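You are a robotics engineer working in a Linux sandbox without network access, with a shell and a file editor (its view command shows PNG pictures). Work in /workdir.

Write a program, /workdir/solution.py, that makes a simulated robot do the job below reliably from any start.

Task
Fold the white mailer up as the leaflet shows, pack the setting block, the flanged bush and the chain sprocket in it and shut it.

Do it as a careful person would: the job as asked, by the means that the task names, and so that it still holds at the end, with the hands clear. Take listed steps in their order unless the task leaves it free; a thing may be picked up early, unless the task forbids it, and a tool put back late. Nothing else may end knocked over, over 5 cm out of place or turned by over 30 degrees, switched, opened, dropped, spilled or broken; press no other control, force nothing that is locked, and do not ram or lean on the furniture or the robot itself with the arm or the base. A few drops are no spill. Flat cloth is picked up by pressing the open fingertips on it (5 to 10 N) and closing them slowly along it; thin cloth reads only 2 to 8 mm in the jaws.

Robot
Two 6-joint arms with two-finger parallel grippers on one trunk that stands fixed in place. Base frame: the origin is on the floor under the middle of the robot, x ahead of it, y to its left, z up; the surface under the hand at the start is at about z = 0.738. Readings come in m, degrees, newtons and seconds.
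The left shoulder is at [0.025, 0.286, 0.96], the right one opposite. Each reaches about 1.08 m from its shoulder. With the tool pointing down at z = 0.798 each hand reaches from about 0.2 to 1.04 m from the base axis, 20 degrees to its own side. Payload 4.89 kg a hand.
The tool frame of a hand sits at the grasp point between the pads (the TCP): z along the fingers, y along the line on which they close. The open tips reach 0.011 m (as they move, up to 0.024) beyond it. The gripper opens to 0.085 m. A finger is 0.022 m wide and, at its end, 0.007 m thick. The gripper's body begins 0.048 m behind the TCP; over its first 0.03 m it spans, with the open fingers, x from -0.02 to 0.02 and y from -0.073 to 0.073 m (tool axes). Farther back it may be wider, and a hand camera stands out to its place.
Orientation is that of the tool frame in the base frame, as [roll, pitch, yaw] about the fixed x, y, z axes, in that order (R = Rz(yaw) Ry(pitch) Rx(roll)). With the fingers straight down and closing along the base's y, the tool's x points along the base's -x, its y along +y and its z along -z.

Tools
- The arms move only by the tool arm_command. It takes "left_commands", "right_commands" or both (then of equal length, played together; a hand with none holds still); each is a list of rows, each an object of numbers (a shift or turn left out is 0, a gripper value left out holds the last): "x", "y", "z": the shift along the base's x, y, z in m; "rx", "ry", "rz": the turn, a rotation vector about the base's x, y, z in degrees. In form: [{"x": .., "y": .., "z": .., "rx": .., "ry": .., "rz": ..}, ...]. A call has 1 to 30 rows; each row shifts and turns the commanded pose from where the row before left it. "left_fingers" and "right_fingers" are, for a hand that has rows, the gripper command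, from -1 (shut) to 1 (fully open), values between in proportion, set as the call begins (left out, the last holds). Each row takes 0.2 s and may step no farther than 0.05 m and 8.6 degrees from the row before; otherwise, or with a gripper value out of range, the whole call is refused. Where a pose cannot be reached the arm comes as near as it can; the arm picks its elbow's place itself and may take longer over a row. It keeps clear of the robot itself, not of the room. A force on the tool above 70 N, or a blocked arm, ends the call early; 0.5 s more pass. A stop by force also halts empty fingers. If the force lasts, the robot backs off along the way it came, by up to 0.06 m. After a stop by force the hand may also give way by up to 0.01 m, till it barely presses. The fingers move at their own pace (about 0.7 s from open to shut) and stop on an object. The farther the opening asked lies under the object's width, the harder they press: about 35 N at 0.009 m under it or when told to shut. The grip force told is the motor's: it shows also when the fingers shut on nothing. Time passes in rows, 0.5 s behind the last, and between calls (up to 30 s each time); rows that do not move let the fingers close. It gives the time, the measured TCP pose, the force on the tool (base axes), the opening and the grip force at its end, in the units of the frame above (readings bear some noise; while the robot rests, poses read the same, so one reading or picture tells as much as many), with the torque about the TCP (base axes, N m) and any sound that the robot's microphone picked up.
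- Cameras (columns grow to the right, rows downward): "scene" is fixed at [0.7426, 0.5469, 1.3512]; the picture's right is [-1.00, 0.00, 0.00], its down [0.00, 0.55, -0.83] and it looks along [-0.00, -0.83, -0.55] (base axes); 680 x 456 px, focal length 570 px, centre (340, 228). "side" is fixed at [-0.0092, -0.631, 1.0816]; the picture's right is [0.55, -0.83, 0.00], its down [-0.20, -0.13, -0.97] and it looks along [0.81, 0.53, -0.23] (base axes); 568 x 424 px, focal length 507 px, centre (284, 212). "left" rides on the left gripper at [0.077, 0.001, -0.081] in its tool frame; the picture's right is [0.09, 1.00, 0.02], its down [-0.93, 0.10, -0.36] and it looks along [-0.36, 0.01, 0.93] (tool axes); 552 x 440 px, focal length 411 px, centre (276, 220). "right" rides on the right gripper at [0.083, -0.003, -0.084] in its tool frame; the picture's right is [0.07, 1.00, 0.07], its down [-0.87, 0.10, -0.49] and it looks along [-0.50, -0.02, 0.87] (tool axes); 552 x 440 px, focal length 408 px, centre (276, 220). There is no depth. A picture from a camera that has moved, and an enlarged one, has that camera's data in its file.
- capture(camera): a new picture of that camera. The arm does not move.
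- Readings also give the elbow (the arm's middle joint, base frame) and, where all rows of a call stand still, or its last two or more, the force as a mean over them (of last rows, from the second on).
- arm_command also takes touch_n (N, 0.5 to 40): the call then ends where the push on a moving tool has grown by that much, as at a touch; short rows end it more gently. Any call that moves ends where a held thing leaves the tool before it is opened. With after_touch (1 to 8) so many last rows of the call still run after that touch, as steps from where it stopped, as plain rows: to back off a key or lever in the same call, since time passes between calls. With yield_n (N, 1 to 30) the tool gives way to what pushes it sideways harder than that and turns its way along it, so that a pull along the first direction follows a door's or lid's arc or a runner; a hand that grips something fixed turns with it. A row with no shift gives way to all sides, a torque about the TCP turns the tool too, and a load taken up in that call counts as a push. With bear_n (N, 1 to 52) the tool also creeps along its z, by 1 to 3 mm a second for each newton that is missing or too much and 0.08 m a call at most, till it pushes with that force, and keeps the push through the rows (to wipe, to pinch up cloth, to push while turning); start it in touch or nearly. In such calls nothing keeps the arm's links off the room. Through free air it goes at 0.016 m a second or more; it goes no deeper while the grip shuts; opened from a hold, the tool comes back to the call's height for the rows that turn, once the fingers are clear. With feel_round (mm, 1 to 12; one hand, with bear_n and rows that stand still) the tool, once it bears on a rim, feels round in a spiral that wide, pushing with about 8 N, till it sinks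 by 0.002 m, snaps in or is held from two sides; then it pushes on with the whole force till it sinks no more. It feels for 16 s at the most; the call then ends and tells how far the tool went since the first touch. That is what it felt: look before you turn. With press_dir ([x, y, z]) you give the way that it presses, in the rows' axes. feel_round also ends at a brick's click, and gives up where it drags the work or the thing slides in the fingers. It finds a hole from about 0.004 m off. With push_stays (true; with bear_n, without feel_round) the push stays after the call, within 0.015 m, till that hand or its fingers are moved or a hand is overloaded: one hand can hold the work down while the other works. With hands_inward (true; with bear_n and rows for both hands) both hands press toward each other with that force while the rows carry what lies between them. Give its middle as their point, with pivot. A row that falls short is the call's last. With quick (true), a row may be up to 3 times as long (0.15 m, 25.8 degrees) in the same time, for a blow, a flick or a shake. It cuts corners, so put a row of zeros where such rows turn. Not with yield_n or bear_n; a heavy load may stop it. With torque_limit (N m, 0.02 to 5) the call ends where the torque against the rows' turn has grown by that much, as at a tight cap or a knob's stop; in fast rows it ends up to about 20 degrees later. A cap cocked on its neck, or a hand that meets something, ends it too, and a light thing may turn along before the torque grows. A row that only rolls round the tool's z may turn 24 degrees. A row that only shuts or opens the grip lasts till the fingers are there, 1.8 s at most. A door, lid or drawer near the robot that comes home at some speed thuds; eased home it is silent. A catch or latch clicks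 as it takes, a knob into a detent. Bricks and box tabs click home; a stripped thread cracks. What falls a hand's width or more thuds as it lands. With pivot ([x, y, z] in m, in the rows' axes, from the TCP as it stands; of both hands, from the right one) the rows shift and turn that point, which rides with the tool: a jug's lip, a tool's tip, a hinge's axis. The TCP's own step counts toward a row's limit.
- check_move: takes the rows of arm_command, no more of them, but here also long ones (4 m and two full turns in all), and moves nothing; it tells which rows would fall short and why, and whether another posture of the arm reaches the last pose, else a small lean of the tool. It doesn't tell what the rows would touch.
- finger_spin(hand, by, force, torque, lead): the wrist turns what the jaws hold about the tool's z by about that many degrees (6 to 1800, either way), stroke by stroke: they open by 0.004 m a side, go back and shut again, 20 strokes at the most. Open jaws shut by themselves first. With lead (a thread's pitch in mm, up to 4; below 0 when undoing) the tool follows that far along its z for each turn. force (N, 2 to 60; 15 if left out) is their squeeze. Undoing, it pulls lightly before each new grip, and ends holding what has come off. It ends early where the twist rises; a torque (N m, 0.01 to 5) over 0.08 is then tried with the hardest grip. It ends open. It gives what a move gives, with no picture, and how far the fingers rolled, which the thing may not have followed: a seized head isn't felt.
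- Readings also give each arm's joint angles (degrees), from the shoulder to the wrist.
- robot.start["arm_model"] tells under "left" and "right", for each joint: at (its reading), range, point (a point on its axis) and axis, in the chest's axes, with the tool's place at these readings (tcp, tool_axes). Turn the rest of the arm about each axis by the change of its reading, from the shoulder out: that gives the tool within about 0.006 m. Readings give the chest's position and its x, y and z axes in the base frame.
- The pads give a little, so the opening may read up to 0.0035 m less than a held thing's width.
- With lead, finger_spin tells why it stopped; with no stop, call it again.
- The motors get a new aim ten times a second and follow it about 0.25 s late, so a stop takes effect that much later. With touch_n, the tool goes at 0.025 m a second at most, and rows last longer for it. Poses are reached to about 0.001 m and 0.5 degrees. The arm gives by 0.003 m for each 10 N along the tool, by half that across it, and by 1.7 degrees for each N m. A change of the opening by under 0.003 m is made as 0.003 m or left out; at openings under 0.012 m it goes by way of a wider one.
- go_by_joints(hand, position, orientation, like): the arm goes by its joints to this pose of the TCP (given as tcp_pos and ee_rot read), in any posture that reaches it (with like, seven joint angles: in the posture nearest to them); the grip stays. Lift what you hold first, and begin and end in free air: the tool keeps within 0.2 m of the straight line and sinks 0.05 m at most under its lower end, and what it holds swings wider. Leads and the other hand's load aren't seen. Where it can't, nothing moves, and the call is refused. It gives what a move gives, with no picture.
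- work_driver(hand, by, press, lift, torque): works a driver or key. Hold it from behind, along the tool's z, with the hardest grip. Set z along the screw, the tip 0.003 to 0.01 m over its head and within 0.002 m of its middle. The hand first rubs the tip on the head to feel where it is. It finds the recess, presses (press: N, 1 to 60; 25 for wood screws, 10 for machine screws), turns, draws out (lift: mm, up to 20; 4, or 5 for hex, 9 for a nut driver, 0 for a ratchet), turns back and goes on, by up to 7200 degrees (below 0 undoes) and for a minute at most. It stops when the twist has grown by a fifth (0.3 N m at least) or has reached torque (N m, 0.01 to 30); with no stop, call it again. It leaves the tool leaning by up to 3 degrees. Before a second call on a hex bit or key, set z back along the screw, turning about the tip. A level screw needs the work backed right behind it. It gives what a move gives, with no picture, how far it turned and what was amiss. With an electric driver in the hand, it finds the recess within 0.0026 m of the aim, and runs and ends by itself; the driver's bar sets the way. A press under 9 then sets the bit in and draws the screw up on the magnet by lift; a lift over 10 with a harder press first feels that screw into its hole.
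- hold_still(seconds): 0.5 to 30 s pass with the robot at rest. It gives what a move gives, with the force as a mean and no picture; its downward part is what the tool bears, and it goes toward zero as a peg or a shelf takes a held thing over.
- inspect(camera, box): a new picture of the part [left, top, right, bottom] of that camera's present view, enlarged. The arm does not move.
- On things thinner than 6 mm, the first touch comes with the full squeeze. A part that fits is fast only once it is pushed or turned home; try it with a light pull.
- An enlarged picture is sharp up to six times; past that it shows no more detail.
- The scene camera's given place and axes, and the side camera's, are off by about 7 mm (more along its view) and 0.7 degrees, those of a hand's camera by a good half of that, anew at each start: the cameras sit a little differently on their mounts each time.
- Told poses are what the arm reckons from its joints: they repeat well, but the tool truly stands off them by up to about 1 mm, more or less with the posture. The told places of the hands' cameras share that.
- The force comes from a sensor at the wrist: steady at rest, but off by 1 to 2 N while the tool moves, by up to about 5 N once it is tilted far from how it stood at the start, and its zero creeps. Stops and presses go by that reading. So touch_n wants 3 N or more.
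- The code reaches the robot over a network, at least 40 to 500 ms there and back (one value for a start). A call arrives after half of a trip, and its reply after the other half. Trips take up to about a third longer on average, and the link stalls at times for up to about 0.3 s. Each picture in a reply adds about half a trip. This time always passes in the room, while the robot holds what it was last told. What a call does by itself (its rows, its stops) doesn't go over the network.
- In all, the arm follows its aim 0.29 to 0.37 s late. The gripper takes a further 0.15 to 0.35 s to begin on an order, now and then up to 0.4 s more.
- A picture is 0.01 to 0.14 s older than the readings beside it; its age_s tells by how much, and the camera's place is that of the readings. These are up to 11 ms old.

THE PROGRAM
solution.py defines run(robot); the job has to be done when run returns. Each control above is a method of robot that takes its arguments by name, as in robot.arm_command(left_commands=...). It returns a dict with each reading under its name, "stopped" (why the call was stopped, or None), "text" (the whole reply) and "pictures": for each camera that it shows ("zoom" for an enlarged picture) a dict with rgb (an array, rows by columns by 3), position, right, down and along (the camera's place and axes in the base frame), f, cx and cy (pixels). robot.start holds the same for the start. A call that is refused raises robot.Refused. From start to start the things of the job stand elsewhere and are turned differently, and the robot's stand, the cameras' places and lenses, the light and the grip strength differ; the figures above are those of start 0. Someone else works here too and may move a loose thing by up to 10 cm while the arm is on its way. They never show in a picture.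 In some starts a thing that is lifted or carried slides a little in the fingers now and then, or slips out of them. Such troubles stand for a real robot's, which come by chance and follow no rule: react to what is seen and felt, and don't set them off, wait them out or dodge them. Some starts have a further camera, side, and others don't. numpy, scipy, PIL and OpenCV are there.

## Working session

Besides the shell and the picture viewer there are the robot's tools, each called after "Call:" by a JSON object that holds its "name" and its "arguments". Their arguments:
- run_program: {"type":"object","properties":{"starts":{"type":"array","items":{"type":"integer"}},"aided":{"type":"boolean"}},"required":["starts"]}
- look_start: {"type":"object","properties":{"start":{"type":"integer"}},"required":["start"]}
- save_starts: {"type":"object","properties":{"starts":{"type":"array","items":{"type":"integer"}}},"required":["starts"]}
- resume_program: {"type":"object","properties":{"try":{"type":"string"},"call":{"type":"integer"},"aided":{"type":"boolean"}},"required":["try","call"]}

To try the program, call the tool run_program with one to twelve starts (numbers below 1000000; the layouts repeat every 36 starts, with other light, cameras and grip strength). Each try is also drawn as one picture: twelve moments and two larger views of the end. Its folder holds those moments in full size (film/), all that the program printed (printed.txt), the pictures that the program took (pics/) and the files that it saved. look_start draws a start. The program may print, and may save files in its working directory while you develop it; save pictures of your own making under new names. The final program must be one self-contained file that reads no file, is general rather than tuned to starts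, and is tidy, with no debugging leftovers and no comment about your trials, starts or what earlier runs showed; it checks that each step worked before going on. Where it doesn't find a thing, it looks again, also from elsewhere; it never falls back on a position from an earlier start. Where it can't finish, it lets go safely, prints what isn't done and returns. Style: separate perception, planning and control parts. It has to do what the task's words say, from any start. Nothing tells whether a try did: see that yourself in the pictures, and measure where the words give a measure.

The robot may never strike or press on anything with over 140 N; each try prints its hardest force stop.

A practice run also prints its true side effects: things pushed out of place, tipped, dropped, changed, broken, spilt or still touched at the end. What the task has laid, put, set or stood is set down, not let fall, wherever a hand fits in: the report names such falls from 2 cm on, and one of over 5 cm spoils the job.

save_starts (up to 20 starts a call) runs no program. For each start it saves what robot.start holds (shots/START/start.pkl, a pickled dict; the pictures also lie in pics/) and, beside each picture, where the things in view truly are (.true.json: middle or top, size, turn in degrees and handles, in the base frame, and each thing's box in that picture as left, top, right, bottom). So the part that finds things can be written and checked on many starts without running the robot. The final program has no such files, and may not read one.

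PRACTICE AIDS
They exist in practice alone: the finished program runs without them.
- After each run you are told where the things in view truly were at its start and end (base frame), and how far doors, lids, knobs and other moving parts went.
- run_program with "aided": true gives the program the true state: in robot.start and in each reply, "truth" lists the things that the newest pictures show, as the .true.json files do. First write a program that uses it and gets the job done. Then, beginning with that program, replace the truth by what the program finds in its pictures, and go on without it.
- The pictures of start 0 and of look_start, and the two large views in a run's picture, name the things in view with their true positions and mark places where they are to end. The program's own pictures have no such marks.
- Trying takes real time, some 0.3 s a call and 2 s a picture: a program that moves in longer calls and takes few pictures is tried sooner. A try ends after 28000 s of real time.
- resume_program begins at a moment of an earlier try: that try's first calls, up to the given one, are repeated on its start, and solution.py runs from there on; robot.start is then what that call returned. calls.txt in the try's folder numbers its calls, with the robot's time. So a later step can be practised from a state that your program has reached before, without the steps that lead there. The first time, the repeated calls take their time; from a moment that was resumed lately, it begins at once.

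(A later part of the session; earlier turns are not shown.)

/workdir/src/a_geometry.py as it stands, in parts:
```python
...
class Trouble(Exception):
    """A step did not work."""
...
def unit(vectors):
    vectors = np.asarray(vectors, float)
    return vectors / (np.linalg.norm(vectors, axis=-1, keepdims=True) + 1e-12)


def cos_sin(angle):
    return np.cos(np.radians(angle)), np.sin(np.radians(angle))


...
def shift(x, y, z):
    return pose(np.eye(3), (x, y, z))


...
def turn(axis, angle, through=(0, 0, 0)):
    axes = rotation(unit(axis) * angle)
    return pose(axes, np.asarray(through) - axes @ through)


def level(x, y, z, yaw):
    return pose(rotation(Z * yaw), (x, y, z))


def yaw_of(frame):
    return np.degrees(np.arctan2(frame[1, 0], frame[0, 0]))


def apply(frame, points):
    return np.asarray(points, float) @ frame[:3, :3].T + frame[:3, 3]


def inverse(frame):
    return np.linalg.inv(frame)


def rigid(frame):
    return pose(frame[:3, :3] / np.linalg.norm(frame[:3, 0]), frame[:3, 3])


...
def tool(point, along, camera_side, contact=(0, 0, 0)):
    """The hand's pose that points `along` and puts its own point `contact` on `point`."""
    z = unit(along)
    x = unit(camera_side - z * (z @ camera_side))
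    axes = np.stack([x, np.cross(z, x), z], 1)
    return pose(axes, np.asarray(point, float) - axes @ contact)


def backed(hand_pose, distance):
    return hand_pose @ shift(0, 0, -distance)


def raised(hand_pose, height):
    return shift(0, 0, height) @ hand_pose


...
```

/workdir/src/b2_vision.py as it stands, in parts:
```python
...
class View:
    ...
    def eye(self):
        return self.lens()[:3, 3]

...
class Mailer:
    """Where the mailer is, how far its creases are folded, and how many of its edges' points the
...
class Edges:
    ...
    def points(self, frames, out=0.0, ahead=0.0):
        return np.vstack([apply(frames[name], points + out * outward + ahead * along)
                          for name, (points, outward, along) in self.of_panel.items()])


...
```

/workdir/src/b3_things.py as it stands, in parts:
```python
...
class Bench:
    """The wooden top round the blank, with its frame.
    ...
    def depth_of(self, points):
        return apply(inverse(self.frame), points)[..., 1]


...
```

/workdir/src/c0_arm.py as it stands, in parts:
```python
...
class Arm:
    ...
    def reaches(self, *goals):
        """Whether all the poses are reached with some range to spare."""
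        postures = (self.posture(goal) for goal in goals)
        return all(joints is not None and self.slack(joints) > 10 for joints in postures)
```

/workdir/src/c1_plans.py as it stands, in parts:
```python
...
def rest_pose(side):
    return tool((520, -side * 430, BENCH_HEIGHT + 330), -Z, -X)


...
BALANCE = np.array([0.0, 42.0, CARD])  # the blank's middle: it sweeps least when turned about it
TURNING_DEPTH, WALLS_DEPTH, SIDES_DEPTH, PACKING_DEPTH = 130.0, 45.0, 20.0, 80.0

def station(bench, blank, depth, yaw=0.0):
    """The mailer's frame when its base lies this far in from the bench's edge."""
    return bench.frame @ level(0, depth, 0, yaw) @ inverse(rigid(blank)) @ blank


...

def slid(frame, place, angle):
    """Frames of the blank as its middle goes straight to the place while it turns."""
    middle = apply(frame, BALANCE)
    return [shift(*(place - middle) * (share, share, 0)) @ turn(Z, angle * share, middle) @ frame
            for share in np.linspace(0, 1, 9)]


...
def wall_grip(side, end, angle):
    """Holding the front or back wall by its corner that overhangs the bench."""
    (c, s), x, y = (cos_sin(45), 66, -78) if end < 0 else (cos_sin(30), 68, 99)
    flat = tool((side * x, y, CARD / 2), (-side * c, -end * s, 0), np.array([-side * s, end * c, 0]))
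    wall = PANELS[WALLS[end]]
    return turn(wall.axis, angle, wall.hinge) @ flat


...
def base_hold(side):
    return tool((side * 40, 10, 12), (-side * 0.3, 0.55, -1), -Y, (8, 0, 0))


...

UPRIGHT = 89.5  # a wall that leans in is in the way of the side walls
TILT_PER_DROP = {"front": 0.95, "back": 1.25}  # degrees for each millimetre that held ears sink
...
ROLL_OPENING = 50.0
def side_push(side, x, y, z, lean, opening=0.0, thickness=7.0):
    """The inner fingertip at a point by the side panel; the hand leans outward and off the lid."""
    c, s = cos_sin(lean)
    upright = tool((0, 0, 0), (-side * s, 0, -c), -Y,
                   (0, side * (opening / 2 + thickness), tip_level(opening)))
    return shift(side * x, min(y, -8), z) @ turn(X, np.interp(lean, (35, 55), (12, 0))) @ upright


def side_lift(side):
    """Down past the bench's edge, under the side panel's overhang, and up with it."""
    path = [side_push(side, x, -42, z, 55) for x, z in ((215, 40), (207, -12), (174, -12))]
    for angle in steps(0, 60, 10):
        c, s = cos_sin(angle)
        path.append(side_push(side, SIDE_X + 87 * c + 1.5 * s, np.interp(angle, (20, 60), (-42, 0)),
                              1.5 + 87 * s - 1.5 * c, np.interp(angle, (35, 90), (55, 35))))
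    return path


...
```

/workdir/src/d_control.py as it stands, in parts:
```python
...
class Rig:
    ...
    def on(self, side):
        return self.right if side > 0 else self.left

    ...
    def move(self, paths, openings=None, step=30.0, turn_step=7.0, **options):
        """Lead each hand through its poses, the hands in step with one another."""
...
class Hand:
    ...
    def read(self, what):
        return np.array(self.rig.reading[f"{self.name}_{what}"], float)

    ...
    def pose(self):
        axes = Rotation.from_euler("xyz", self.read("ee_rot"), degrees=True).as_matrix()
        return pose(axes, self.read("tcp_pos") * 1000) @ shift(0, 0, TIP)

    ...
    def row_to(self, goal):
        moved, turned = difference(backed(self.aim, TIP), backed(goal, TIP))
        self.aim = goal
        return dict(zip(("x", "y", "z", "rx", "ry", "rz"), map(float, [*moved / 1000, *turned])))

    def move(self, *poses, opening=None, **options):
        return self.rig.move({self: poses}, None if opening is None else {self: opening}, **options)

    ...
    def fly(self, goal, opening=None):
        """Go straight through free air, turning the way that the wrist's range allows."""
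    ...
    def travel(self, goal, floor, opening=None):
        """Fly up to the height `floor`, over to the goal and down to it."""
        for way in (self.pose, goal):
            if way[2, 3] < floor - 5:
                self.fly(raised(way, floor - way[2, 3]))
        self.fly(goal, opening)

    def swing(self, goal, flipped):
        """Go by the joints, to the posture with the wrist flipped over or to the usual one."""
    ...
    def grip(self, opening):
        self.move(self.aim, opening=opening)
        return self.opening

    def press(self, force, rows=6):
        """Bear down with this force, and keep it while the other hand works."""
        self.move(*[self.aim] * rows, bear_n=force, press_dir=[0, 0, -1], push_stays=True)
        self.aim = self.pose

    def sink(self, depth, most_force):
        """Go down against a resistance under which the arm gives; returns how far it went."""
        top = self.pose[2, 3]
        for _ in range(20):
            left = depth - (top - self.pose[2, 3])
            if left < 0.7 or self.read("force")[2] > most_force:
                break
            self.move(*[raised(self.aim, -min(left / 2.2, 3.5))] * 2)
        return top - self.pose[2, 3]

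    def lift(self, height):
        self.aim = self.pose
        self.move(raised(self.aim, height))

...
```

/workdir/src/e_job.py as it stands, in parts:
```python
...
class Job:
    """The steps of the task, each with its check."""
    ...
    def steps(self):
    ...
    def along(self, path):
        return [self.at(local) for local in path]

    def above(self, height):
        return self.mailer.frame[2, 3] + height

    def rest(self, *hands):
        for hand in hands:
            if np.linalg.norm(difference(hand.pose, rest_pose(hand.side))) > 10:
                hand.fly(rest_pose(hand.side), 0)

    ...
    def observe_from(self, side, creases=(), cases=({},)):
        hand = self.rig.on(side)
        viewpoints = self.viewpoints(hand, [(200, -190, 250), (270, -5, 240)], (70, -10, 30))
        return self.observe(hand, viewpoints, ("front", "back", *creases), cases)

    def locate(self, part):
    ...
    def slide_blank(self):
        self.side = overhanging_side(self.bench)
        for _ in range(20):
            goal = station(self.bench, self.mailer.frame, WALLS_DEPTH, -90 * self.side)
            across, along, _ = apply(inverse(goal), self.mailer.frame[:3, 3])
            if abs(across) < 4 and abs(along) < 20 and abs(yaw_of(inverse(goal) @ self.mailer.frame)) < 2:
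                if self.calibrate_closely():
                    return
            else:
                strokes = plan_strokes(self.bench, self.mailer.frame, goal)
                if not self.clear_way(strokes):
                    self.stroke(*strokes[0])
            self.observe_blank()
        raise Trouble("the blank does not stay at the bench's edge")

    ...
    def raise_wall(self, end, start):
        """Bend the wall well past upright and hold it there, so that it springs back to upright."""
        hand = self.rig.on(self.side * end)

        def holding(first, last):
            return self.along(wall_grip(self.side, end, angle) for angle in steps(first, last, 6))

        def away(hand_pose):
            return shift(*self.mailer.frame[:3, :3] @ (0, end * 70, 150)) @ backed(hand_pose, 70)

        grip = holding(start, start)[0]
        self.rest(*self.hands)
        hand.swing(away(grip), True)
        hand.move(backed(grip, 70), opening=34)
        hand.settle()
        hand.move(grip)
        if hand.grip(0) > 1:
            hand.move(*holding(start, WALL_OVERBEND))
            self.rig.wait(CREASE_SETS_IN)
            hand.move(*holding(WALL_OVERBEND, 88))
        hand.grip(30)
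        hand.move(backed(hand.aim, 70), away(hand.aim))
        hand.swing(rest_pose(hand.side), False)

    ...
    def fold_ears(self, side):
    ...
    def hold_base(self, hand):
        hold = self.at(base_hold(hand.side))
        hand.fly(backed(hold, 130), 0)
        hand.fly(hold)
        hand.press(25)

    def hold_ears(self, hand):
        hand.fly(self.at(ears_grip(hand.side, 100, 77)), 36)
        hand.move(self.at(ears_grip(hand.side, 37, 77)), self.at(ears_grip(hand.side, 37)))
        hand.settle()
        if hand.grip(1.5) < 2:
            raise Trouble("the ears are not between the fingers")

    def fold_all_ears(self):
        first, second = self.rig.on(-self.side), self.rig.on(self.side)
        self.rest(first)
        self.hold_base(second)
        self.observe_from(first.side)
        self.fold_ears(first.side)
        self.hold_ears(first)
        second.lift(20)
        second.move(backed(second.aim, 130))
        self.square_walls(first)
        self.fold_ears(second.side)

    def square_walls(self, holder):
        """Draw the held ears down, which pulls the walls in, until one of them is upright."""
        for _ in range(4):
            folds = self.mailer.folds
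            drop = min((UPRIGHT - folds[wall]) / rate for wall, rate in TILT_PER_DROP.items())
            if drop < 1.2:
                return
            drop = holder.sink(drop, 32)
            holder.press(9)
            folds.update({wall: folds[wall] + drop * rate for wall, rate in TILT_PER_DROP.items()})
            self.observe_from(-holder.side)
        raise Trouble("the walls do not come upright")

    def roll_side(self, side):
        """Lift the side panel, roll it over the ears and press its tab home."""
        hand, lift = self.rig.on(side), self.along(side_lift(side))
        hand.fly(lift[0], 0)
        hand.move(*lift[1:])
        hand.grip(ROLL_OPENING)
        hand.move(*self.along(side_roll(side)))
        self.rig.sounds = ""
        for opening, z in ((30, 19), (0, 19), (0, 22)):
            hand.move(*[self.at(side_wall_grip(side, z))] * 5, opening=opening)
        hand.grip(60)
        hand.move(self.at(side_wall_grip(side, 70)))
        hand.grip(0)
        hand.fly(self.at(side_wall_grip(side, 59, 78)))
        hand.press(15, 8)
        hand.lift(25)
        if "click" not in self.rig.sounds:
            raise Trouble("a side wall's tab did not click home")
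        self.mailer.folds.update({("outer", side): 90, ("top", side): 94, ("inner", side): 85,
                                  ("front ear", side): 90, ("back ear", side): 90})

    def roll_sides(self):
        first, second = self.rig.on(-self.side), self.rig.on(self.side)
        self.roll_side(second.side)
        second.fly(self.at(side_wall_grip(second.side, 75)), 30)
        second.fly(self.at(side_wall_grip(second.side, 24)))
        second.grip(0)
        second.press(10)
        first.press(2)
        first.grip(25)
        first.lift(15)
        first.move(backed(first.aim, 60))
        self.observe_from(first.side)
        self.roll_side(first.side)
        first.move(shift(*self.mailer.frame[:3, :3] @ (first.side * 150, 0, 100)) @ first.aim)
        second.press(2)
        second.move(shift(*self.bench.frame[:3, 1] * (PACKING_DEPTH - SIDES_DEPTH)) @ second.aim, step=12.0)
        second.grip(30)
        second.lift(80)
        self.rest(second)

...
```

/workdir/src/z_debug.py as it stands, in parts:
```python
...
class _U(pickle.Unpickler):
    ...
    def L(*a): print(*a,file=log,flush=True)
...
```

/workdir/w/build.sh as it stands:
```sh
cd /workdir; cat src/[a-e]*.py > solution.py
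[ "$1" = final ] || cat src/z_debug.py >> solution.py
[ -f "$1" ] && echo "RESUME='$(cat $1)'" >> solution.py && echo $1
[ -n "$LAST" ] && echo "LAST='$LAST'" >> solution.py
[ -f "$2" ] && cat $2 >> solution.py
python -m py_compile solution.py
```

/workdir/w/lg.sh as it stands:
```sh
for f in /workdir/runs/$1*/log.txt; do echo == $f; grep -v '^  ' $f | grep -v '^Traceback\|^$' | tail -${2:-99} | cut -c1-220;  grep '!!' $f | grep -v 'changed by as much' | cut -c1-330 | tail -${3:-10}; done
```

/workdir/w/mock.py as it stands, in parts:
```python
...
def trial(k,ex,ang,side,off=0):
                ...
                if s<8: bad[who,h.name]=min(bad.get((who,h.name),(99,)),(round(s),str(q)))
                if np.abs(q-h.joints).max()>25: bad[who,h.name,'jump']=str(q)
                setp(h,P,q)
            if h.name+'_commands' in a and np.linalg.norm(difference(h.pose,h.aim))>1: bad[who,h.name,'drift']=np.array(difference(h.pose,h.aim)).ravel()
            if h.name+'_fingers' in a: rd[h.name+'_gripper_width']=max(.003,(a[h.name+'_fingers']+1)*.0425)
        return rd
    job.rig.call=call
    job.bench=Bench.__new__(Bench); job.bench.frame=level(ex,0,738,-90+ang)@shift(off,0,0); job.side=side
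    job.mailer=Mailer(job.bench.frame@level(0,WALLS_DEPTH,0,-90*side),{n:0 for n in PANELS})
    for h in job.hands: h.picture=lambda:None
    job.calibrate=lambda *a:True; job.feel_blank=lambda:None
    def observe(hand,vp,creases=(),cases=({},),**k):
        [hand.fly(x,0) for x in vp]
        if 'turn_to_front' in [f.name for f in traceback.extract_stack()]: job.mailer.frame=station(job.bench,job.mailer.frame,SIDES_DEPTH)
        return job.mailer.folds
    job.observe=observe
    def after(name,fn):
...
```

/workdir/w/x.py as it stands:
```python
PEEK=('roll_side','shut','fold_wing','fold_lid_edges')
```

```bash
cd /workdir; sh w/lg.sh 052_start28 | grep -v PART | tail -22 | cut -c1-170; sed -n '/square_walls/,$p' runs/052_start28/log.txt | grep -v 'fold_ear\|observe\|^SEE' | grep '^   [0-9]\|^       [a-z]' | sed 's/  */ /g' | cut -c1-170 | tail -34
```

```text
SEE #20 call 78 agr 1.00 [738.8 -75.6 745.1] -87.0 err [-0.4  0.2  0.6] 0.0
SEE #21 call 86 agr 1.00 [697.9 -35.4 745.1] -87.3 err [-0.4  0.2  0.6] -0.3
SEE #22 call 97 agr 1.00 [693.3  -6.  745.1] -118.4 err [0.1 0.2 0.6] -0.4
SEE #23 call 108 agr 1.00 [707.9  12.8 745.1] -151.0 err [-0.1  0.   0.6] 0.0
SEE #24 call 119 agr 1.00 [656.3 -11.1 745.1] 176.2 err [-0.1 -0.5  0.6] 0.2
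SEE #25 call 130 agr 1.00 [646.9  -9.9 745.1] 170.7 err [-0.5 -0.2  0.6] -0.3
SEE #33 call 153 agr 0.98 [646.7  -9.7 744.9] 170.6 err [-0.2 -0.3  0.4] -0.4
CAL True [0.06, -0.37, -8.97, -0.09, 0.13, 0.02, -0.02] [-1.5, 2.11, 0.67, 0.24, 0.08, -0.12, -0.05] 1.0026
STEP raise_walls call 153
SEE #35 call 157 agr 0.99 [646.4  -9.8 744.9] 170.6 err [ 0.  -0.2  0.4] -0.4 front=-1/0 back=0/0
SEE #37 call 174 agr 0.87 [647.1  -9.2 744.9] 170.4 err [-0.2 -0.5  0.4] -0.6 front=82/82 back=0/0
SEE #39 call 190 agr 0.82 [648.7  -8.5 744.9] 169.9 err [-0.6 -0.6  0.4] -0.1 front=79/80 back=80/80
STEP turn_to_front call 190
SEE #41 call 200 agr 0.82 [617.   -3.4 745.1] -100.8 err [ 0.3 -0.3  0.6] 0.2 front=81/82 back=78/78
STEP fold_all_ears call 200
SEE #43 call 208 agr 0.86 [617.4  -2.9 745.1] -100.7 err [-0.3 -0.1  0.6] 0.3 front=81/82 back=78/78
SEE #45 call 226 agr 0.93 [617.8  -3.1 745.1] -100.8 err [ 0.1 -0.1  0.6] 0.2 front=78/78 back=76/76 lfear=99/99 lbear=94/95
SEE #47 call 243 agr 0.87 [622.1  -3.2 745.1] -101.2 err [-0.7  1.1  0.6] -0.2 front=87/88 back=90/90
SEE #49 call 261 agr 0.93 [623.5  -3.8 745.1] -100.9 err [-0.8  0.8  0.6] 0.1 front=90/91 back=93/93 rfear=99/99 rbear=100/100
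STEP roll_sides call 261
<run_path>.Trouble: a side wall's tab did not click home
BENCH [599.7   0.  745.1] -10.8
 233 520.3 square_walls l [-79.7 7.4 22.1] e[ 0.3 -0.2 3.7] F[-0.5 -2.2 9.5] w2.9
 234 521.4 square_walls l [-79.6 7.2 21.7] e[ 0.4 -0.4 6.9] F[-0.4 -6.4 15.8] w2.9
 235 522.4 square_walls l [-79.3 6.9 20.5] e[ 0.7 -0.7 9.1] F[-1.5 -8.2 20.7] w3.2
 236 523.5 square_walls l [-79.7 6.9 16.5] e[ 0.3 -0.7 8.7] F[-1.2 -7. 19.1] w2.9
 237 524.6 square_walls l [-79.5 6.6 14.1] e[ 0.5 -1. 8.7] F[-1. -7.8 17.4] w2.9
 238 525.7 square_walls l [-79.8 6.8 11.4] e[ 0.2 -0.8 7.3] F[-1.4 -6.6 16.2] w2.9
 239 527.5 square_walls bear_n l [-79.6 6.9 10.5] e[ 0.4 -0.7 6.4] F[-0.8 -4. 9. ] w2.9
 262 574.6 roll_side r [218.7 -42.3 33.9] e[-0.3 -0.3 -0.3] F[-0.7 1.6 1. ] w0.0
 front=90.9 back=92.7 lfear=89.2 lbear=89.2 [0.623, -0.004, 0.746] -101.0
 264 577.6 roll_side r [132.8 -7.7 71.1] e[ 0.1 -0.2 0. ] F[ 0.8 1.2 -0.5] w0.0
 front=91.0 lfear=89.2 lbear=89.5 router=54.1 rtop=7.4 rinner=6.4 [0.624, -0.004, 0.747] -100.0
 266 579.4 roll_side r [133.3 -7.8 71.3] e[ 0.7 -0.3 0.2] F[0.6 1.5 0.7] w49.6
 front=91.0 lfear=89.2 lbear=89.4 router=66.2 rtop=6.6 rinner=5.8 [0.624, -0.004, 0.747] -100.0
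 268 584.3 roll_side r [85.7 -7.8 26.2] e[ 1.3 -0.4 3.9] F[ 4.3 -1.5 8.6] w51.1
 lfear=90.1 lbear=90.1 rfear=99.3 rbear=99.5 router=55.4 rtop=31.0 rinner=15.0 [0.623, -0.003, 0.746] -101.0
 270 586.1 roll_side r [82.5 -7. 32. ] e[ 2.5 -1. 13. ] F[11.6 -7.6 30.2] w32.9
 lfear=90.2 lbear=90.3 rfear=99.3 rbear=99.5 router=70.9 rtop=20.6 rinner=5.2 [0.623, -0.002, 0.746] -100.0
 272 588.4 roll_side r [79.7 -6.7 34.7] e[-0.3 -0.7 15.8] F[ 4.5 -10.6 30.1] w6.1
 lfear=90.5 lbear=90.6 rfear=89.7 rbear=99.5 rwing=-5.5 router=90.5 rtop=2.7 rinner=-7.2 [0.623, -0.002, 0.746] -100.0
 274 590.2 roll_side r [79.7 -6.2 34.7] e[-0.3 -0.2 12.8] F[ 4.8 -2.8 28.8] w6.1
 lfear=90.7 lbear=90.9 rfear=89.7 rbear=99.5 rwing=-4.8 router=90.5 rtop=3.2 rinner=-7.6 [0.624, -0.002, 0.746] -100.0
 276 592.6 roll_side r [80.1 -6.7 35.2] e[ 0.1 -0.7 13.3] F[-0.3 0.3 2.5] w60.4
 lfear=90.7 lbear=90.9 rfear=89.9 rbear=99.5 router=83.0 rtop=6.1 rinner=2.4 [0.624, -0.002, 0.746] -100.0
 278 593.8 roll_side r [80.5 -6.9 69.6] e[ 0.5 -0.9 -0.4] F[ 0.3 0.2 -0.3] w60.4
 lfear=90.7 lbear=90.8 rfear=89.9 rbear=99.5 router=70.8 rtop=5.5 rinner=2.3 [0.623, -0.003, 0.746] -100.0
 280 595.5 roll_side r [80.9 -6.4 70.1] e[ 0.9 -0.4 0.1] F[ 2.5 -0.1 0.4] w3.2
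 lfear=90.7 lbear=90.8 rfear=92.5 rbear=99.5 rwing=-4.9 router=90.6 rtop=2.2 rinner=-2.6 [0.623, -0.003, 0.746] -100.0
 282 596.7 roll_side r [79.3 -6.3 70.1] e[ 1.3 -0.3 11.2] F[10.8 -4.3 24.5] w3.2
 lfear=90.7 lbear=90.8 rfear=110.3 rbear=110.7 rwing=-5.1 router=91.3 rtop=7.8 rinner=-8.2 [0.623, -0.003, 0.746] -100.0
 284 599.0 roll_side bear_n r [78.9 -5.9 69.9] e[ 0.9 0.1 11. ] F[ 9.7 -2.9 16.2] w3.2
 lfear=90.8 lbear=90.9 rfear=112.2 rbear=112.4 rwing=-4.9 router=91.4 rtop=8.2 rinner=-8.8 [0.624, -0.002, 0.746] -100.0
 286 600.0 roll_side r [77.6 -6. 86.5] e[-1.3 -0.2 -8.4] F[ 0.9 1.5 -7.3] w3.2
 lfear=90.9 lbear=90.9 louter=6.1 rfear=99.8 rbear=100.1 rwing=-3.2 router=89.5 rinner=-4.8 [0.623, -0.004, 0.755] -100.0
```

```bash
cd /workdir && python - <<'E'
p='src/e_job.py'; s=open(p).read()
old=s[s.index("    def square_walls"):s.index("    def roll_side(")]
s=s.replace(old,'''    def square_walls(self, holder):
        """Draw the held ears down, which pulls the walls in, until one of them is upright."""
        for _ in range(6):
            folds = self.mailer.folds
            drop = min((UPRIGHT - folds[wall]) / rate for wall, rate in TILT_PER_DROP.items())
            if -1.8 < drop < 1.2:
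                return
            if drop > 0:
                drop = holder.sink(drop, 32)
            else:
                holder.grip(36)
                self.hold_ears(holder)
                drop = -10
            folds.update({wall: folds[wall] + drop * rate for wall, rate in TILT_PER_DROP.items()})
            self.observe_from(-holder.side)
        raise Trouble("the walls do not come upright")

''')
s=s.replace('''        self.fold_ears(second.side)

''','''        self.fold_ears(second.side)
        self.square_walls(first)

''')
open(p,'w').write(s)
p='src/c1_plans.py'; s=open(p).read()
s=s.replace("UPRIGHT = 89.5","UPRIGHT = 88.0")
open(p,'w').write(s)
p='src/c0_arm.py'; s=open(p).read()
s=s.rstrip('\n')+'''

    def drawn_in(self, goal):
        """The pose, moved toward the shoulder as far as reach asks for."""
        inward = unit((self.points[0] - goal[:3, 3]) * (1, 1, 0))
        nearer = (shift(*inward * distance) @ goal for distance in range(0, 200, 15))
        return next((candidate for candidate in nearer if self.reaches(candidate)), goal)


'''
open(p,'w').write(s)
p='src/d_control.py'; s=open(p).read()
s=s.replace("self.fly(raised(way, floor - way[2, 3]))","self.fly(self.arm.drawn_in(raised(way, floor - way[2, 3])))")
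s=s.replace('''        return top - self.pose[2, 3]
''','''        self.move(raised(self.aim, self.pose[2, 3] - self.aim[2, 3] - 1))
        return top - self.pose[2, 3]
''')
open(p,'w').write(s)
E
sh w/build.sh - w/x.py
```

```text
(no output)
```

Call:
{"name": "run_program", "arguments": {"starts": [28,30], "aided": true}}

```text
start 28: the program ran to its end; ended at 667 s after 336 calls; force stops 1, the hardest at 141 N; side effects: spares box right side is still touched; spares box right inner is still touched; picture: runs/053_start28/film.png
truly, at the start (base frame, m): white mailer middle [0.739, -0.076, 0.746], turned -87.0 degrees; setting block middle [0.897, 0.148, 0.754], turned -17.0 degrees; white mailer inside top [0.743, -0.076, 0.747], turned -87.0 degrees; flanged bush middle [0.927, -0.371, 0.754], turned -156.0 degrees; chain sprocket middle [0.758, 0.278, 0.755], turned 176.0 degrees; white mailer right inner wall middle [0.747, -0.238, 0.746], turned to 0.0 degrees (shut 90.0, open 0.0); white mailer right front ear middle [0.67, -0.182, 0.746], turned to -0.0 degrees (shut 90.0, open 0.0); white mailer right wall top middle [0.746, -0.211, 0.746], turned to -0.0 degrees (shut 90.0, open 0.0); white mailer right outer wall middle [0.744, -0.184, 0.746], turned to -0.0 degrees (shut 90.0, open 0.0); white mailer left front ear middle [0.659, 0.022, 0.746], turned to -0.0 degrees (shut 90.0, open 0.0); white mailer left inner wall middle [0.73, 0.087, 0.746], turned to 0.0 degrees (shut 90.0, open 0.0); white mailer left wall top middle [0.731, 0.06, 0.746], turned to -0.0 degrees (shut 90.0, open 0.0); white mailer right back ear middle [0.819, -0.174, 0.746], turned to 0.0 degrees (shut 90.0, open 0.0); white mailer left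 outer wall middle [0.733, 0.032, 0.746], turned to -0.0 degrees (shut 90.0, open 0.0); white mailer front wall middle [0.663, -0.08, 0.746], turned to 0.0 degrees (shut 90.0, open 0.0); white mailer left back ear middle [0.808, 0.03, 0.746], turned to 0.0 degrees (shut 90.0, open 0.0)
truly, at the end (base frame, m): white mailer middle [0.623, -0.005, 0.746], turned -103.0 degrees; setting block middle [0.908, 0.227, 0.754], turned -76.0 degrees; white mailer inside top [0.627, -0.005, 0.748], turned -103.0 degrees; flanged bush middle [0.927, -0.371, 0.754], turned -156.0 degrees; chain sprocket middle [0.806, 0.327, 0.755], turned 176.0 degrees; white mailer right wall top middle [0.606, -0.082, 0.795], turned to 94.4 degrees (shut 90.0, open 0.0); white mailer right inner wall middle [0.606, -0.079, 0.771], turned to 86.2 degrees (shut 90.0, open 0.0); white mailer right outer wall middle [0.605, -0.086, 0.771], turned to 90.0 degrees (shut 90.0, open 0.0); white mailer right front ear middle [0.576, -0.076, 0.77], turned to 89.5 degrees (shut 90.0, open 0.0); white mailer right back ear middle [0.635, -0.089, 0.77], turned to 89.5 degrees (shut 90.0, open 0.0); white mailer left inner wall middle [0.658, 0.154, 0.748], turned to 0.1 degrees (shut 90.0, open 0.0); white mailer right lid wing middle [0.658, -0.104, 0.846], turned to -0.0 degrees (shut 90.0, open 0.0); white mailer front wall middle [0.572, 0.007, 0.77], turned to 88.0 degrees (shut 90.0, open 0.0); white mailer back wall middle [0.674, -0.016, 0.771], turned to 88.1 degrees (shut 90.0, open 0.0); white mailer left wall top middle [0.653, 0.128, 0.747], turned to 0.1 degrees (shut 90.0, open 0.0); white mailer lid middle [0.677, -0.017, 0.845], turned to -0.0 degrees (shut 90.0, open 0.0)
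truly, parts that move: white mailer right inner wall turns from 90 (shut) to 0 (open) degrees: 0 at the start, 0 to 109.7 on the way, 86.2 at the end; white mailer right front ear turns from 90 (shut) to 0 (open) degrees: -0 at the start, -3.2 to 172 on the way, 89.5 at the end; white mailer right wall top turns from 90 (shut) to 0 (open) degrees: -0 at the start, -0.1 to 97.9 on the way, 94.4 at the end; white mailer right outer wall turns from 90 (shut) to 0 (open) degrees: -0 at the start, -1.9 to 90.3 on the way, 90 at the end; white mailer left front ear turns from 90 (shut) to 0 (open) degrees: -0 at the start, -6.2 to 172 on the way, 90.1 at the end; white mailer left inner wall turns from 90 (shut) to 0 (open) degrees: 0 at the start, 0 to 0.1 on the way, 0.1 at the end; white mailer left wall top turns from 90 (shut) to 0 (open) degrees: -0 at the start, -0 to 0.1 on the way, 0.1 at the end; white mailer right back ear turns from 90 (shut) to 0 (open) degrees: 0 at the start, -4.3 to 167.1 on the way, 89.5 at the end
at call 336 ['roll_sides', 'roll_side']
Stopped: stopped in row 3 (left hand): the force on the tool passed its limit at 141 N (the readings are from after the stop); the commanded pose is now the measured one. Not done: roll the side walls over the ears; pack the parts; fold the lid's wings and flap; shut the lid.

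start 30: the program ran to its end; ended at 441 s after 182 calls; force stops 0; side effects: none; picture: runs/053_start30/film.png
truly, at the start (base frame, m): white mailer middle [0.727, 0.284, 0.747], turned 139.0 degrees; setting block middle [0.922, -0.091, 0.755], turned -150.0 degrees; white mailer inside top [0.725, 0.281, 0.748], turned 139.0 degrees; flanged bush middle [0.688, 0.599, 0.754], turned 91.0 degrees; chain sprocket middle [0.78, 0.602, 0.755], turned -94.0 degrees; white mailer tuck flap middle [0.583, 0.117, 0.747], turned to -0.0 degrees (shut 90.0, open 0.0); white mailer lid middle [0.629, 0.17, 0.747], turned to -0.0 degrees (shut 90.0, open 0.0); white mailer right inner wall middle [0.604, 0.39, 0.747], turned to 0.0 degrees (shut 90.0, open 0.0); white mailer left lid wing middle [0.696, 0.111, 0.747], turned to 0.0 degrees (shut 90.0, open 0.0); white mailer right wall top middle [0.625, 0.373, 0.747], turned to -0.0 degrees (shut 90.0, open 0.0); white mailer right lid wing middle [0.561, 0.228, 0.747], turned to 0.0 degrees (shut 90.0, open 0.0); white mailer right back ear middle [0.601, 0.294, 0.747], turned to 0.0 degrees (shut 90.0, open 0.0); white mailer back wall middle [0.678, 0.226, 0.747], turned to -0.0 degrees (shut 90.0, open 0.0); white mailer right outer wall middle [0.646, 0.354, 0.747], turned to -0.0 degrees (shut 90.0, open 0.0); white mailer left back ear middle [0.756, 0.161, 0.747], turned to 0.0 degrees (shut 90.0, open 0.0); white mailer right front ear middle [0.699, 0.407, 0.747], turned to -0.0 degrees (shut 90.0, open 0.0)
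truly, at the end (base frame, m): white mailer middle [0.641, 0.01, 0.747], turned 15.0 degrees; setting block middle [0.946, -0.157, 0.755], turned -90.0 degrees; white mailer inside top [0.64, 0.014, 0.748], turned 15.0 degrees; flanged bush middle [0.688, 0.599, 0.754], turned 91.0 degrees; chain sprocket middle [0.78, 0.602, 0.755], turned -94.0 degrees; white mailer left lid wing middle [0.516, 0.134, 0.747], turned to 0.0 degrees (shut 90.0, open 0.0); white mailer left back ear middle [0.523, 0.056, 0.746], turned to 0.0 degrees (shut 90.0, open 0.0); white mailer lid middle [0.603, 0.156, 0.747], turned to 0.2 degrees (shut 90.0, open 0.0); white mailer tuck flap middle [0.585, 0.224, 0.747], turned to 0.0 degrees (shut 90.0, open 0.0); white mailer back wall middle [0.622, 0.084, 0.747], turned to -0.0 degrees (shut 90.0, open 0.0); white mailer left wall top middle [0.51, -0.025, 0.745], turned to -0.0 degrees (shut 90.0, open 0.0); white mailer left inner wall middle [0.484, -0.032, 0.744], turned to 0.0 degrees (shut 90.0, open 0.0); white mailer left outer wall middle [0.537, -0.017, 0.746], turned to -1.8 degrees (shut 90.0, open 0.0); white mailer left front ear middle [0.557, -0.069, 0.769], turned to -0.3 degrees (shut 90.0, open 0.0); white mailer right lid wing middle [0.689, 0.18, 0.747], turned to 0.0 degrees (shut 90.0, open 0.0); white mailer right back ear middle [0.721, 0.109, 0.747], turned to 0.0 degrees (shut 90.0, open 0.0)
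truly, parts that move: white mailer tuck flap turns from 90 (shut) to 0 (open) degrees: -0 at the start, -0 to -0 on the way, 0 at the end; white mailer lid turns from 90 (shut) to 0 (open) degrees: -0 at the start, -0 to 0.2 on the way, 0.2 at the end; white mailer right inner wall turns from 90 (shut) to 0 (open) degrees: 0 at the start, 0 to 0.1 on the way, 0 at the end; white mailer left lid wing turns from 90 (shut) to 0 (open) degrees: 0 at the start, 0 to 0 on the way, 0 at the end; white mailer right wall top turns from 90 (shut) to 0 (open) degrees: -0 at the start, -0 to -0 on the way, -0 at the end; white mailer right lid wing turns from 90 (shut) to 0 (open) degrees: 0 at the start, 0 to 0 on the way, 0 at the end; white mailer right back ear turns from 90 (shut) to 0 (open) degrees: 0 at the start, 0 to 0.1 on the way, 0 at the end; white mailer back wall turns from 90 (shut) to 0 (open) degrees: -0 at the start, -0 to 1 on the way, -0 at the end
at call 182 ['raise_walls', 'raise_wall']
Stopped: a pose is out of reach. Not done: raise the front and back walls; turn the mailer to the front; fold in the ears; roll the side walls over the ears; pack the parts; fold the lid's wings and flap; shut the lid.
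```

```bash
cd /workdir; sh w/lg.sh 053_start28 8 1 | cut -c1-170; grep '^   [0-9]\|^       [a-z]' runs/053_start28/log.txt | sed 's/  */ /g' | cut -c1-170 | tail -14; sh w/lg.sh 053_start30 12 1;  grep '^   [0-9]' runs/053_start30/log.txt | tail -3 | cut -c1-500
```

```text
== /workdir/runs/053_start28/log.txt
SEE #49 call 255 agr 0.86 [621.7  -4.3 745.1] -102.1 err [-0.6  1.5  0.6] -0.1 front=87/88 back=87/87
SEE #51 call 273 agr 0.62 [620.1  -3.8 745.1] -101.6 err [-0.6 -0.  -0.4] 0.4 front=86/90 back=93/90 rfear=96/99 rbear=100/97
SEE #53 call 282 agr 0.79 [621.   -3.3 745.1] -102.3 err [-0.6  1.1  0.6] -0.3 front=81/82 back=81/81
SEE #55 call 294 agr 0.73 [623.5  -3.9 745.1] -102.6 err [-0.9  1.9  0.3] -0.6 front=86/86 back=87/87
STEP roll_sides call 294
SEE #57 call 332 agr 0.81 [623.5  -4.3 745.1] -102.6 err [0.  0.5 0.6] -0.6 front=87/88 back=88/88
<run_path>.Trouble: stopped in row 3 (left hand): the force on the tool passed its limit at 141 N (the readings are from after the stop); the commanded pose is now the me
BENCH [599.7   0.  745.1] -10.8
   335 667.2 roll_side l [-213.8  -41.3    0.5] e[-82.  -34.1 -71.2] F[-0.8 -4.  -1.4] w4.4 !! stopped in row 3 (left hand): the force on the tool passed its limit at 141
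 321 646.8 roll_sides r [79.5 -6.3 74.7] e[-0.5 -0.3 -0.3] F[-0.9 0.3 0.4] w30.0
 322 648.1 roll_sides r [80.4 -6.8 23.9] e[ 0.4 -0.8 -0.1] F[0. 0.8 0.7] w30.0
 323 649.4 roll_sides r [80.4 -7. 24. ] e[ 0.4 -1. 0. ] F[-0.5 -0.1 1.1] w9.7
 324 651.2 roll_sides bear_n r [80.3 -6.8 23.8] e[ 0.3 -0.9 -0.2] F[ 1.7 -1.8 9.5] w9.7
 325 653.1 roll_sides bear_n l [-78.5 3.1 16.1] e[1. 0.1 0.4] F[ 0.3 -1. 0.9] w2.9
 326 654.4 roll_sides l [-78.4 2.9 16.3] e[ 0. -0.2 0.2] F[ 0.1 -1.3 1. ] w24.9
 327 655.2 roll_sides l [-78.7 2.7 30.9] e[-0.3 -0.2 -0.3] F[ 0.1 -1.7 0.7] w24.9
 328 656.3 roll_sides l [-78.8 -32.1 79.4] e[-0.7 -0.6 -0.6] F[-0.5 -1.5 0.8] w24.9
 329 658.8 observe l [-128.1 -102. 184.7] e[ 0.2 -0.1 -0.1] F[-0.3 -1.7 -0.4] w0.0
 331 661.7 observe l [-158.8 -13.9 171.6] e[-0.1 0.4 0. ] F[-0.9 -2. -1. ] w0.0
 333 665.9 roll_side l [-219. -41.7 34.3] e[-0. 0.3 0.1] F[ 0.4 -3.2 -0.7] w0.0
 front=88.0 back=88.0 rfear=89.5 rbear=89.5 router=90.0 rtop=94.4 rinner=86.2 [0.623, -0.004, 0.746] -102.0
 335 667.2 roll_side l [-213.8 -41.3 0.5] e[-82. -34.1 -71.2] F[-0.8 -4. -1.4] w4.4 !! stopped in row 3 (left hand): the force on the tool passed its limit at 141 N (the 
 front=88.0 back=88.1 rfear=89.5 rbear=89.5 router=90.0 rtop=94.4 rinner=86.2 [0.623, -0.005, 0.746] -103.0
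== /workdir/runs/053_start30/log.txt
SEE #20 call 91 agr 1.00 [763.4  14.  743.9] 65.1 err [ 0.9  0.8 -1.6] 0.1
SEE #21 call 102 agr 1.00 [752.1   2.  743.9] 42.5 err [ 0.5  0.9 -1.6] 0.5
SEE #22 call 113 agr 0.99 [658.    8.1 743.9] 19.6 err [ 0.5  0.8 -1.6] 0.6
SEE #23 call 124 agr 1.00 [643.2  10.4 743.9] 15.7 err [ 0.4  0.7 -1.6] -0.3
SEE #24 call 135 agr 1.00 [640.7  11.  743.9] 15.0 err [ 0.2  1.1 -1.6] 0.0
SEE #32 call 158 agr 0.98 [640.8  10.5 744. ] 15.0 err [ 0.1  0.6 -1.5] 0.0
CAL True [-0.86, 1.67, 3.64, 0.31, -0.1, 0.12, -0.05] [1.22, -0.25, 6.44, -0.01, 0.0, -0.2, 0.03] 1.0018
STEP raise_walls call 158
SEE #34 call 162 agr 0.99 [640.8  10.6 744. ] 15.0 err [ 0.2  0.8 -1.5] -0.0 front=0/0 back=-0/0
SEE #36 call 179 agr 0.84 [641.4  10.9 744. ] 15.1 err [ 0.2  0.5 -1.5] 0.1 front=83/82 back=0/-0
<run_path>.Trouble: a pose is out of reach
BENCH [595.3   0.  743.9] 14.6
   182 441.2 raise_wall l [-129.2  172.8   85.1] e[-0.6 38.9 83.9] F[ 1.9 -0.3 -2.6] w34.0 !! left hand out of reach, approached as far as the arm can: row 3 (row 3: the arm would meet the robot's body; short by 0.009 m and 0.0 degrees)
   180 435.3 rest r [-231.2 -394.3  323.2] e[ 0.1 -0.8 -0.2] F[1.3 0.6 1.3] w0.0
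   181 439.9 raise_wall like l [-128.5  204.   151.1] e[-120.6 -232.3 -173. ] F[ 1.7 -0.7 -2.5] w0.0
   182 441.2 raise_wall l [-129.2  172.8   85.1] e[-0.6 38.9 83.9] F[ 1.9 -0.3 -2.6] w34.0 !! left hand out of reach, approached as far as the arm can: row 3 (row 3: the arm would meet the robot's body; short by 0.009 m and 0.0 degrees)
```

```bash
cd /workdir && python - <<'E'
p='src/e_job.py'; s=open(p).read()
old=s[s.index("    def fold_all_ears"):s.index("    def square_walls")]
s=s.replace(old,'''    def fold_all_ears(self):
        for side in (self.side, -self.side):
            holder = self.rig.on(-side)
            self.rest(holder.other)
            self.hold_base(holder)
            self.observe_from(side)
            self.fold_ears(side)
            holder.lift(20)
            holder.move(backed(holder.aim, 130))
            self.rest(holder)

''')
old=s[s.index("        hand, lift = self.rig.on(side), self.along(side_lift(side))"):s.index("        hand.grip(ROLL_OPENING)")]
s=s.replace(old,'''        hand = self.rig.on(side)
        self.align(hand.other)
        self.lift_side(hand)
''')
s=s.replace('''    def roll_side(self''','''    def edge_at(self, side):
        """The y of the bench's edge where the side panel ends."""
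        return -self.bench.depth_of(apply(self.mailer.frame, (side * 190, 0, 0)))

    def align(self, holder):
        """Slide the held mailer until its far side panel overhangs the bench as it should."""
        for _ in range(4):
            if abs(self.edge_at(-holder.side) + SIDES_DEPTH) < 6:
                return
            goal = station(self.bench, self.mailer.frame, SIDES_DEPTH)
            holder.move(goal @ inverse(self.mailer.frame) @ holder.aim, step=5.0)
            self.mailer.frame = goal
            self.observe_from(-holder.side)
        raise Trouble("the mailer does not stay square to the bench's edge")

    def lift_side(self, hand):
        for margin in (22, 27):
            path = self.along(side_lift(hand.side, self.edge_at(hand.side) - margin))
            hand.fly(path[0], 0)
            if not hand.move(path[1], touch_n=8, step=5.0):
                return hand.move(*path[2:], step=15.0)
        raise Trouble("the fingers do not get past the bench's edge")

    def roll_side(self''')
s=s.replace('''        self.roll_side(second.side)
''','''        self.hold_ears(first)
        self.square_walls(first)
        self.roll_side(second.side)
''')
s=s.replace('''        first.press(2)
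''','')
s=s.replace("goal = station(self.bench, self.mailer.frame, WALLS_DEPTH, -90 * self.side)","goal = walls_station(self.bench, self.mailer.frame, self.side)")
open(p,'w').write(s)
p='src/c1_plans.py'; s=open(p).read()
s=s.replace("130.0, 45.0, 20.0, 80.0","130.0, 45.0, 15.0, 80.0")
s=s.replace("def side_lift(side):","def side_lift(side, y):").replace("side_push(side, x, -42, z, 55) for x, z in ((215, 40), (207, -12)","side_push(side, x, y, z, 55) for x, z in ((207, 30), (207, -12)").replace("(20, 60), (-42, 0))","(20, 60), (y, 0))")
s=s.replace('''def slid(''','''def walls_station(bench, blank, side):
    """Where the walls are raised: with a side over the edge, and turned half way toward the robot."""
    return (station(bench, blank, WALLS_DEPTH, -90 * side)
            @ turn(Z, -(yaw_of(bench.frame) + 90) / 2, (side * 68, 99, 0)))


def slid(''')
s=s.replace("(cos_sin(30), 68, 99)","(cos_sin(35), 68, 99)")
open(p,'w').write(s)
p='w/mock.py'; s=open(p).read()
s=s.replace("job.bench.frame@level(0,WALLS_DEPTH,0,-90*side)","walls_station(job.bench,np.eye(4),side)")
open(p,'w').write(s)
E
python - <<'E'
exec(open('/workdir/w/mock.py').read())
for k,ex,ang in ((0,580,-15),(28,580,15),(4,625,-15),(9,625,15),(0,580,1),(28,625,-1)): trial(k,ex,ang,-int(np.sign(ang)))
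E
cat > w/y.py <<'E'
def survey(self):
    self.bench=Bench.__new__(Bench); self.rest(*self.hands)
    for ex,ang in ((575,15),(575,8),(575,.1),(590,15),(590,.1),(630,15),(630,.1)):
        self.bench.frame=level(ex,0,745,-90+ang); side=self.side=-1
        self.mailer=Mailer(walls_station(self.bench,np.eye(4),side))
        for end in (-1,1):
            hand=self.rig.on(side*end); P=self.along(wall_grip(side,end,a) for a in steps(0,141,10))
            away=lambda p: shift(*self.mailer.frame[:3, :3] @ (0, end * 70, 150)) @ backed(p, 70)
            try: hand.swing(away(P[0]),True)
            except Trouble as t: L('X',ex,ang,end,t); continue
            r=self.rig.robot.check_move(**{hand.name+'_commands':[hand.row_to(rigid(p)) for p in [backed(P[0],70)]+P+[P[11],P[9],backed(P[9],70),away(P[9])]]})
            L('X',ex,ang,end,r['text'][:300].replace('\n',' ')); hand.swing(rest_pose(hand.side),False)
Job.survey=survey
E
LAST=survey sh w/build.sh - w/y.py
```

```text
0 580 -15 1 0
     ('raise_walls/raise_wall', 'right') (5, '[ -6.   21.1 158.9  90.  -56.5  90. ]')
28 580 15 -1 0
     ('raise_walls/raise_wall', 'left') (5, '[ -6.   21.1 158.8  90.  -56.5  90. ]')
4 625 -15 1 0
9 625 15 -1 0
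0 580 1 -1 0
28 625 -1 1 0
```

Call:
{"name": "run_program", "arguments": {"starts": [28], "aided": true}}

```text
start 28: the program ran to its end; ended at 88 s after 42 calls; force stops 0; side effects: none; picture: runs/054_start28/film.png
truly, at the start (base frame, m): white mailer middle [0.739, -0.076, 0.746], turned -87.0 degrees; setting block middle [0.897, 0.148, 0.754], turned -17.0 degrees; white mailer inside top [0.743, -0.076, 0.747], turned -87.0 degrees; flanged bush middle [0.927, -0.371, 0.754], turned -156.0 degrees; chain sprocket middle [0.758, 0.278, 0.755], turned 176.0 degrees; white mailer right inner wall middle [0.747, -0.238, 0.746], turned to 0.0 degrees (shut 90.0, open 0.0); white mailer right front ear middle [0.67, -0.182, 0.746], turned to -0.0 degrees (shut 90.0, open 0.0); white mailer right wall top middle [0.746, -0.211, 0.746], turned to -0.0 degrees (shut 90.0, open 0.0); white mailer right outer wall middle [0.744, -0.184, 0.746], turned to -0.0 degrees (shut 90.0, open 0.0); white mailer left front ear middle [0.659, 0.022, 0.746], turned to -0.0 degrees (shut 90.0, open 0.0); white mailer left inner wall middle [0.73, 0.087, 0.746], turned to 0.0 degrees (shut 90.0, open 0.0); white mailer left wall top middle [0.731, 0.06, 0.746], turned to -0.0 degrees (shut 90.0, open 0.0); white mailer right back ear middle [0.819, -0.174, 0.746], turned to 0.0 degrees (shut 90.0, open 0.0); white mailer left outer wall middle [0.733, 0.032, 0.746], turned to -0.0 degrees (shut 90.0, open 0.0); white mailer front wall middle [0.663, -0.08, 0.746], turned to 0.0 degrees (shut 90.0, open 0.0); white mailer left back ear middle [0.808, 0.03, 0.746], turned to 0.0 degrees (shut 90.0, open 0.0)
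truly, at the end (base frame, m): white mailer middle [0.739, -0.076, 0.746], turned -87.0 degrees; setting block middle [0.897, 0.148, 0.754], turned -17.0 degrees; white mailer inside top [0.743, -0.076, 0.747], turned -87.0 degrees; flanged bush middle [0.927, -0.371, 0.754], turned -156.0 degrees; chain sprocket middle [0.758, 0.278, 0.755], turned 176.0 degrees
truly, parts that move: white mailer right inner wall turns from 90 (shut) to 0 (open) degrees: 0 at the start, 0 to 0 on the way, 0 at the end; white mailer right front ear turns from 90 (shut) to 0 (open) degrees: -0 at the start, -0 to -0 on the way, -0 at the end; white mailer right wall top turns from 90 (shut) to 0 (open) degrees: -0 at the start, -0 to -0 on the way, -0 at the end; white mailer right outer wall turns from 90 (shut) to 0 (open) degrees: -0 at the start, -0 to -0 on the way, -0 at the end; white mailer left front ear turns from 90 (shut) to 0 (open) degrees: -0 at the start, -0 to -0 on the way, -0 at the end; white mailer left inner wall turns from 90 (shut) to 0 (open) degrees: 0 at the start, 0 to 0 on the way, 0 at the end; white mailer left wall top turns from 90 (shut) to 0 (open) degrees: -0 at the start, -0 to -0 on the way, -0 at the end; white mailer right back ear turns from 90 (shut) to 0 (open) degrees: 0 at the start, 0 to 0 on the way, 0 at the end
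The mailer is folded, packed and shut.
```

```bash
cd /workdir && grep '^X' runs/054*/log.txt
```

```text
X 575 15 -1 every row is in reach
X 575 15 1 go_by_joints was refused: it found no way there; nothing moved
X 575 8 -1 every row is in reach
X 575 8 1 every row is in reach
X 575 0.1 -1 every row is in reach
X 575 0.1 1 every row is in reach
X 590 15 -1 every row is in reach
X 590 15 1 every row is in reach
X 590 0.1 -1 every row is in reach
X 590 0.1 1 every row is in reach
X 630 15 -1 every row is in reach
X 630 15 1 every row is in reach
X 630 0.1 -1 every row is in reach
X 630 0.1 1 every row is in reach
```

```bash
cd /workdir && python - <<'E'
p='src/e_job.py'; s=open(p).read()
s=s.replace('''        def away(hand_pose):
            return shift(*self.mailer.frame[:3, :3] @ (0, end * 70, 150)) @ backed(hand_pose, 70)

''','')
s=s.replace('''        hand.swing(away(grip), True)
        hand.move(backed(grip, 70), opening=34)''','''        hand.swing(raised(backed(grip, 20), 150), True)
        hand.move(raised(backed(grip, 70), 40), backed(grip, 70), opening=34)''')
s=s.replace("        hand.move(backed(hand.aim, 70), away(hand.aim))\n","        hand.move(backed(hand.aim, 70), self.shifted(backed(hand.aim, 70), 0, end * 70, 150))\n")
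s=s.replace("shift(*self.mailer.frame[:3, :3] @ (first.side * 150, 0, 100)) @ first.aim","self.shifted(first.aim, first.side * 150, 0, 100)")
s=s.replace("shift(*self.bench.frame[:3, 1] * (PACKING_DEPTH - SIDES_DEPTH)) @ second.aim, step=12.0)","self.shifted(second.aim, 0, PACKING_DEPTH - SIDES_DEPTH, 0), step=12.0)\n        self.mailer.frame = self.shifted(self.mailer.frame, 0, PACKING_DEPTH - SIDES_DEPTH, 0)")
s=s.replace('''    def above(self''','''    def shifted(self, frame, x, y, z):
        """The frame, moved along the mailer's axes."""
        return shift(*self.mailer.frame[:3, :3] @ (x, y, z)) @ frame

    def above(self''')
open(p,'w').write(s)
p='src/c1_plans.py'; s=open(p).read()
s=s.replace("tool((side * 40, 10, 12)","tool((side * 20, 12, 12)")
open(p,'w').write(s)
E
python - <<'E'
exec(open('/workdir/w/mock.py').read())
for k,ex,ang in ((0,575,-15),(9,625,15),(28,625,-1)): trial(k,ex,ang,-int(np.sign(ang)))
E
sh w/build.sh - w/x.py
```

```text
0 575 -15 1 0
9 625 15 -1 0
28 625 -1 1 0
```

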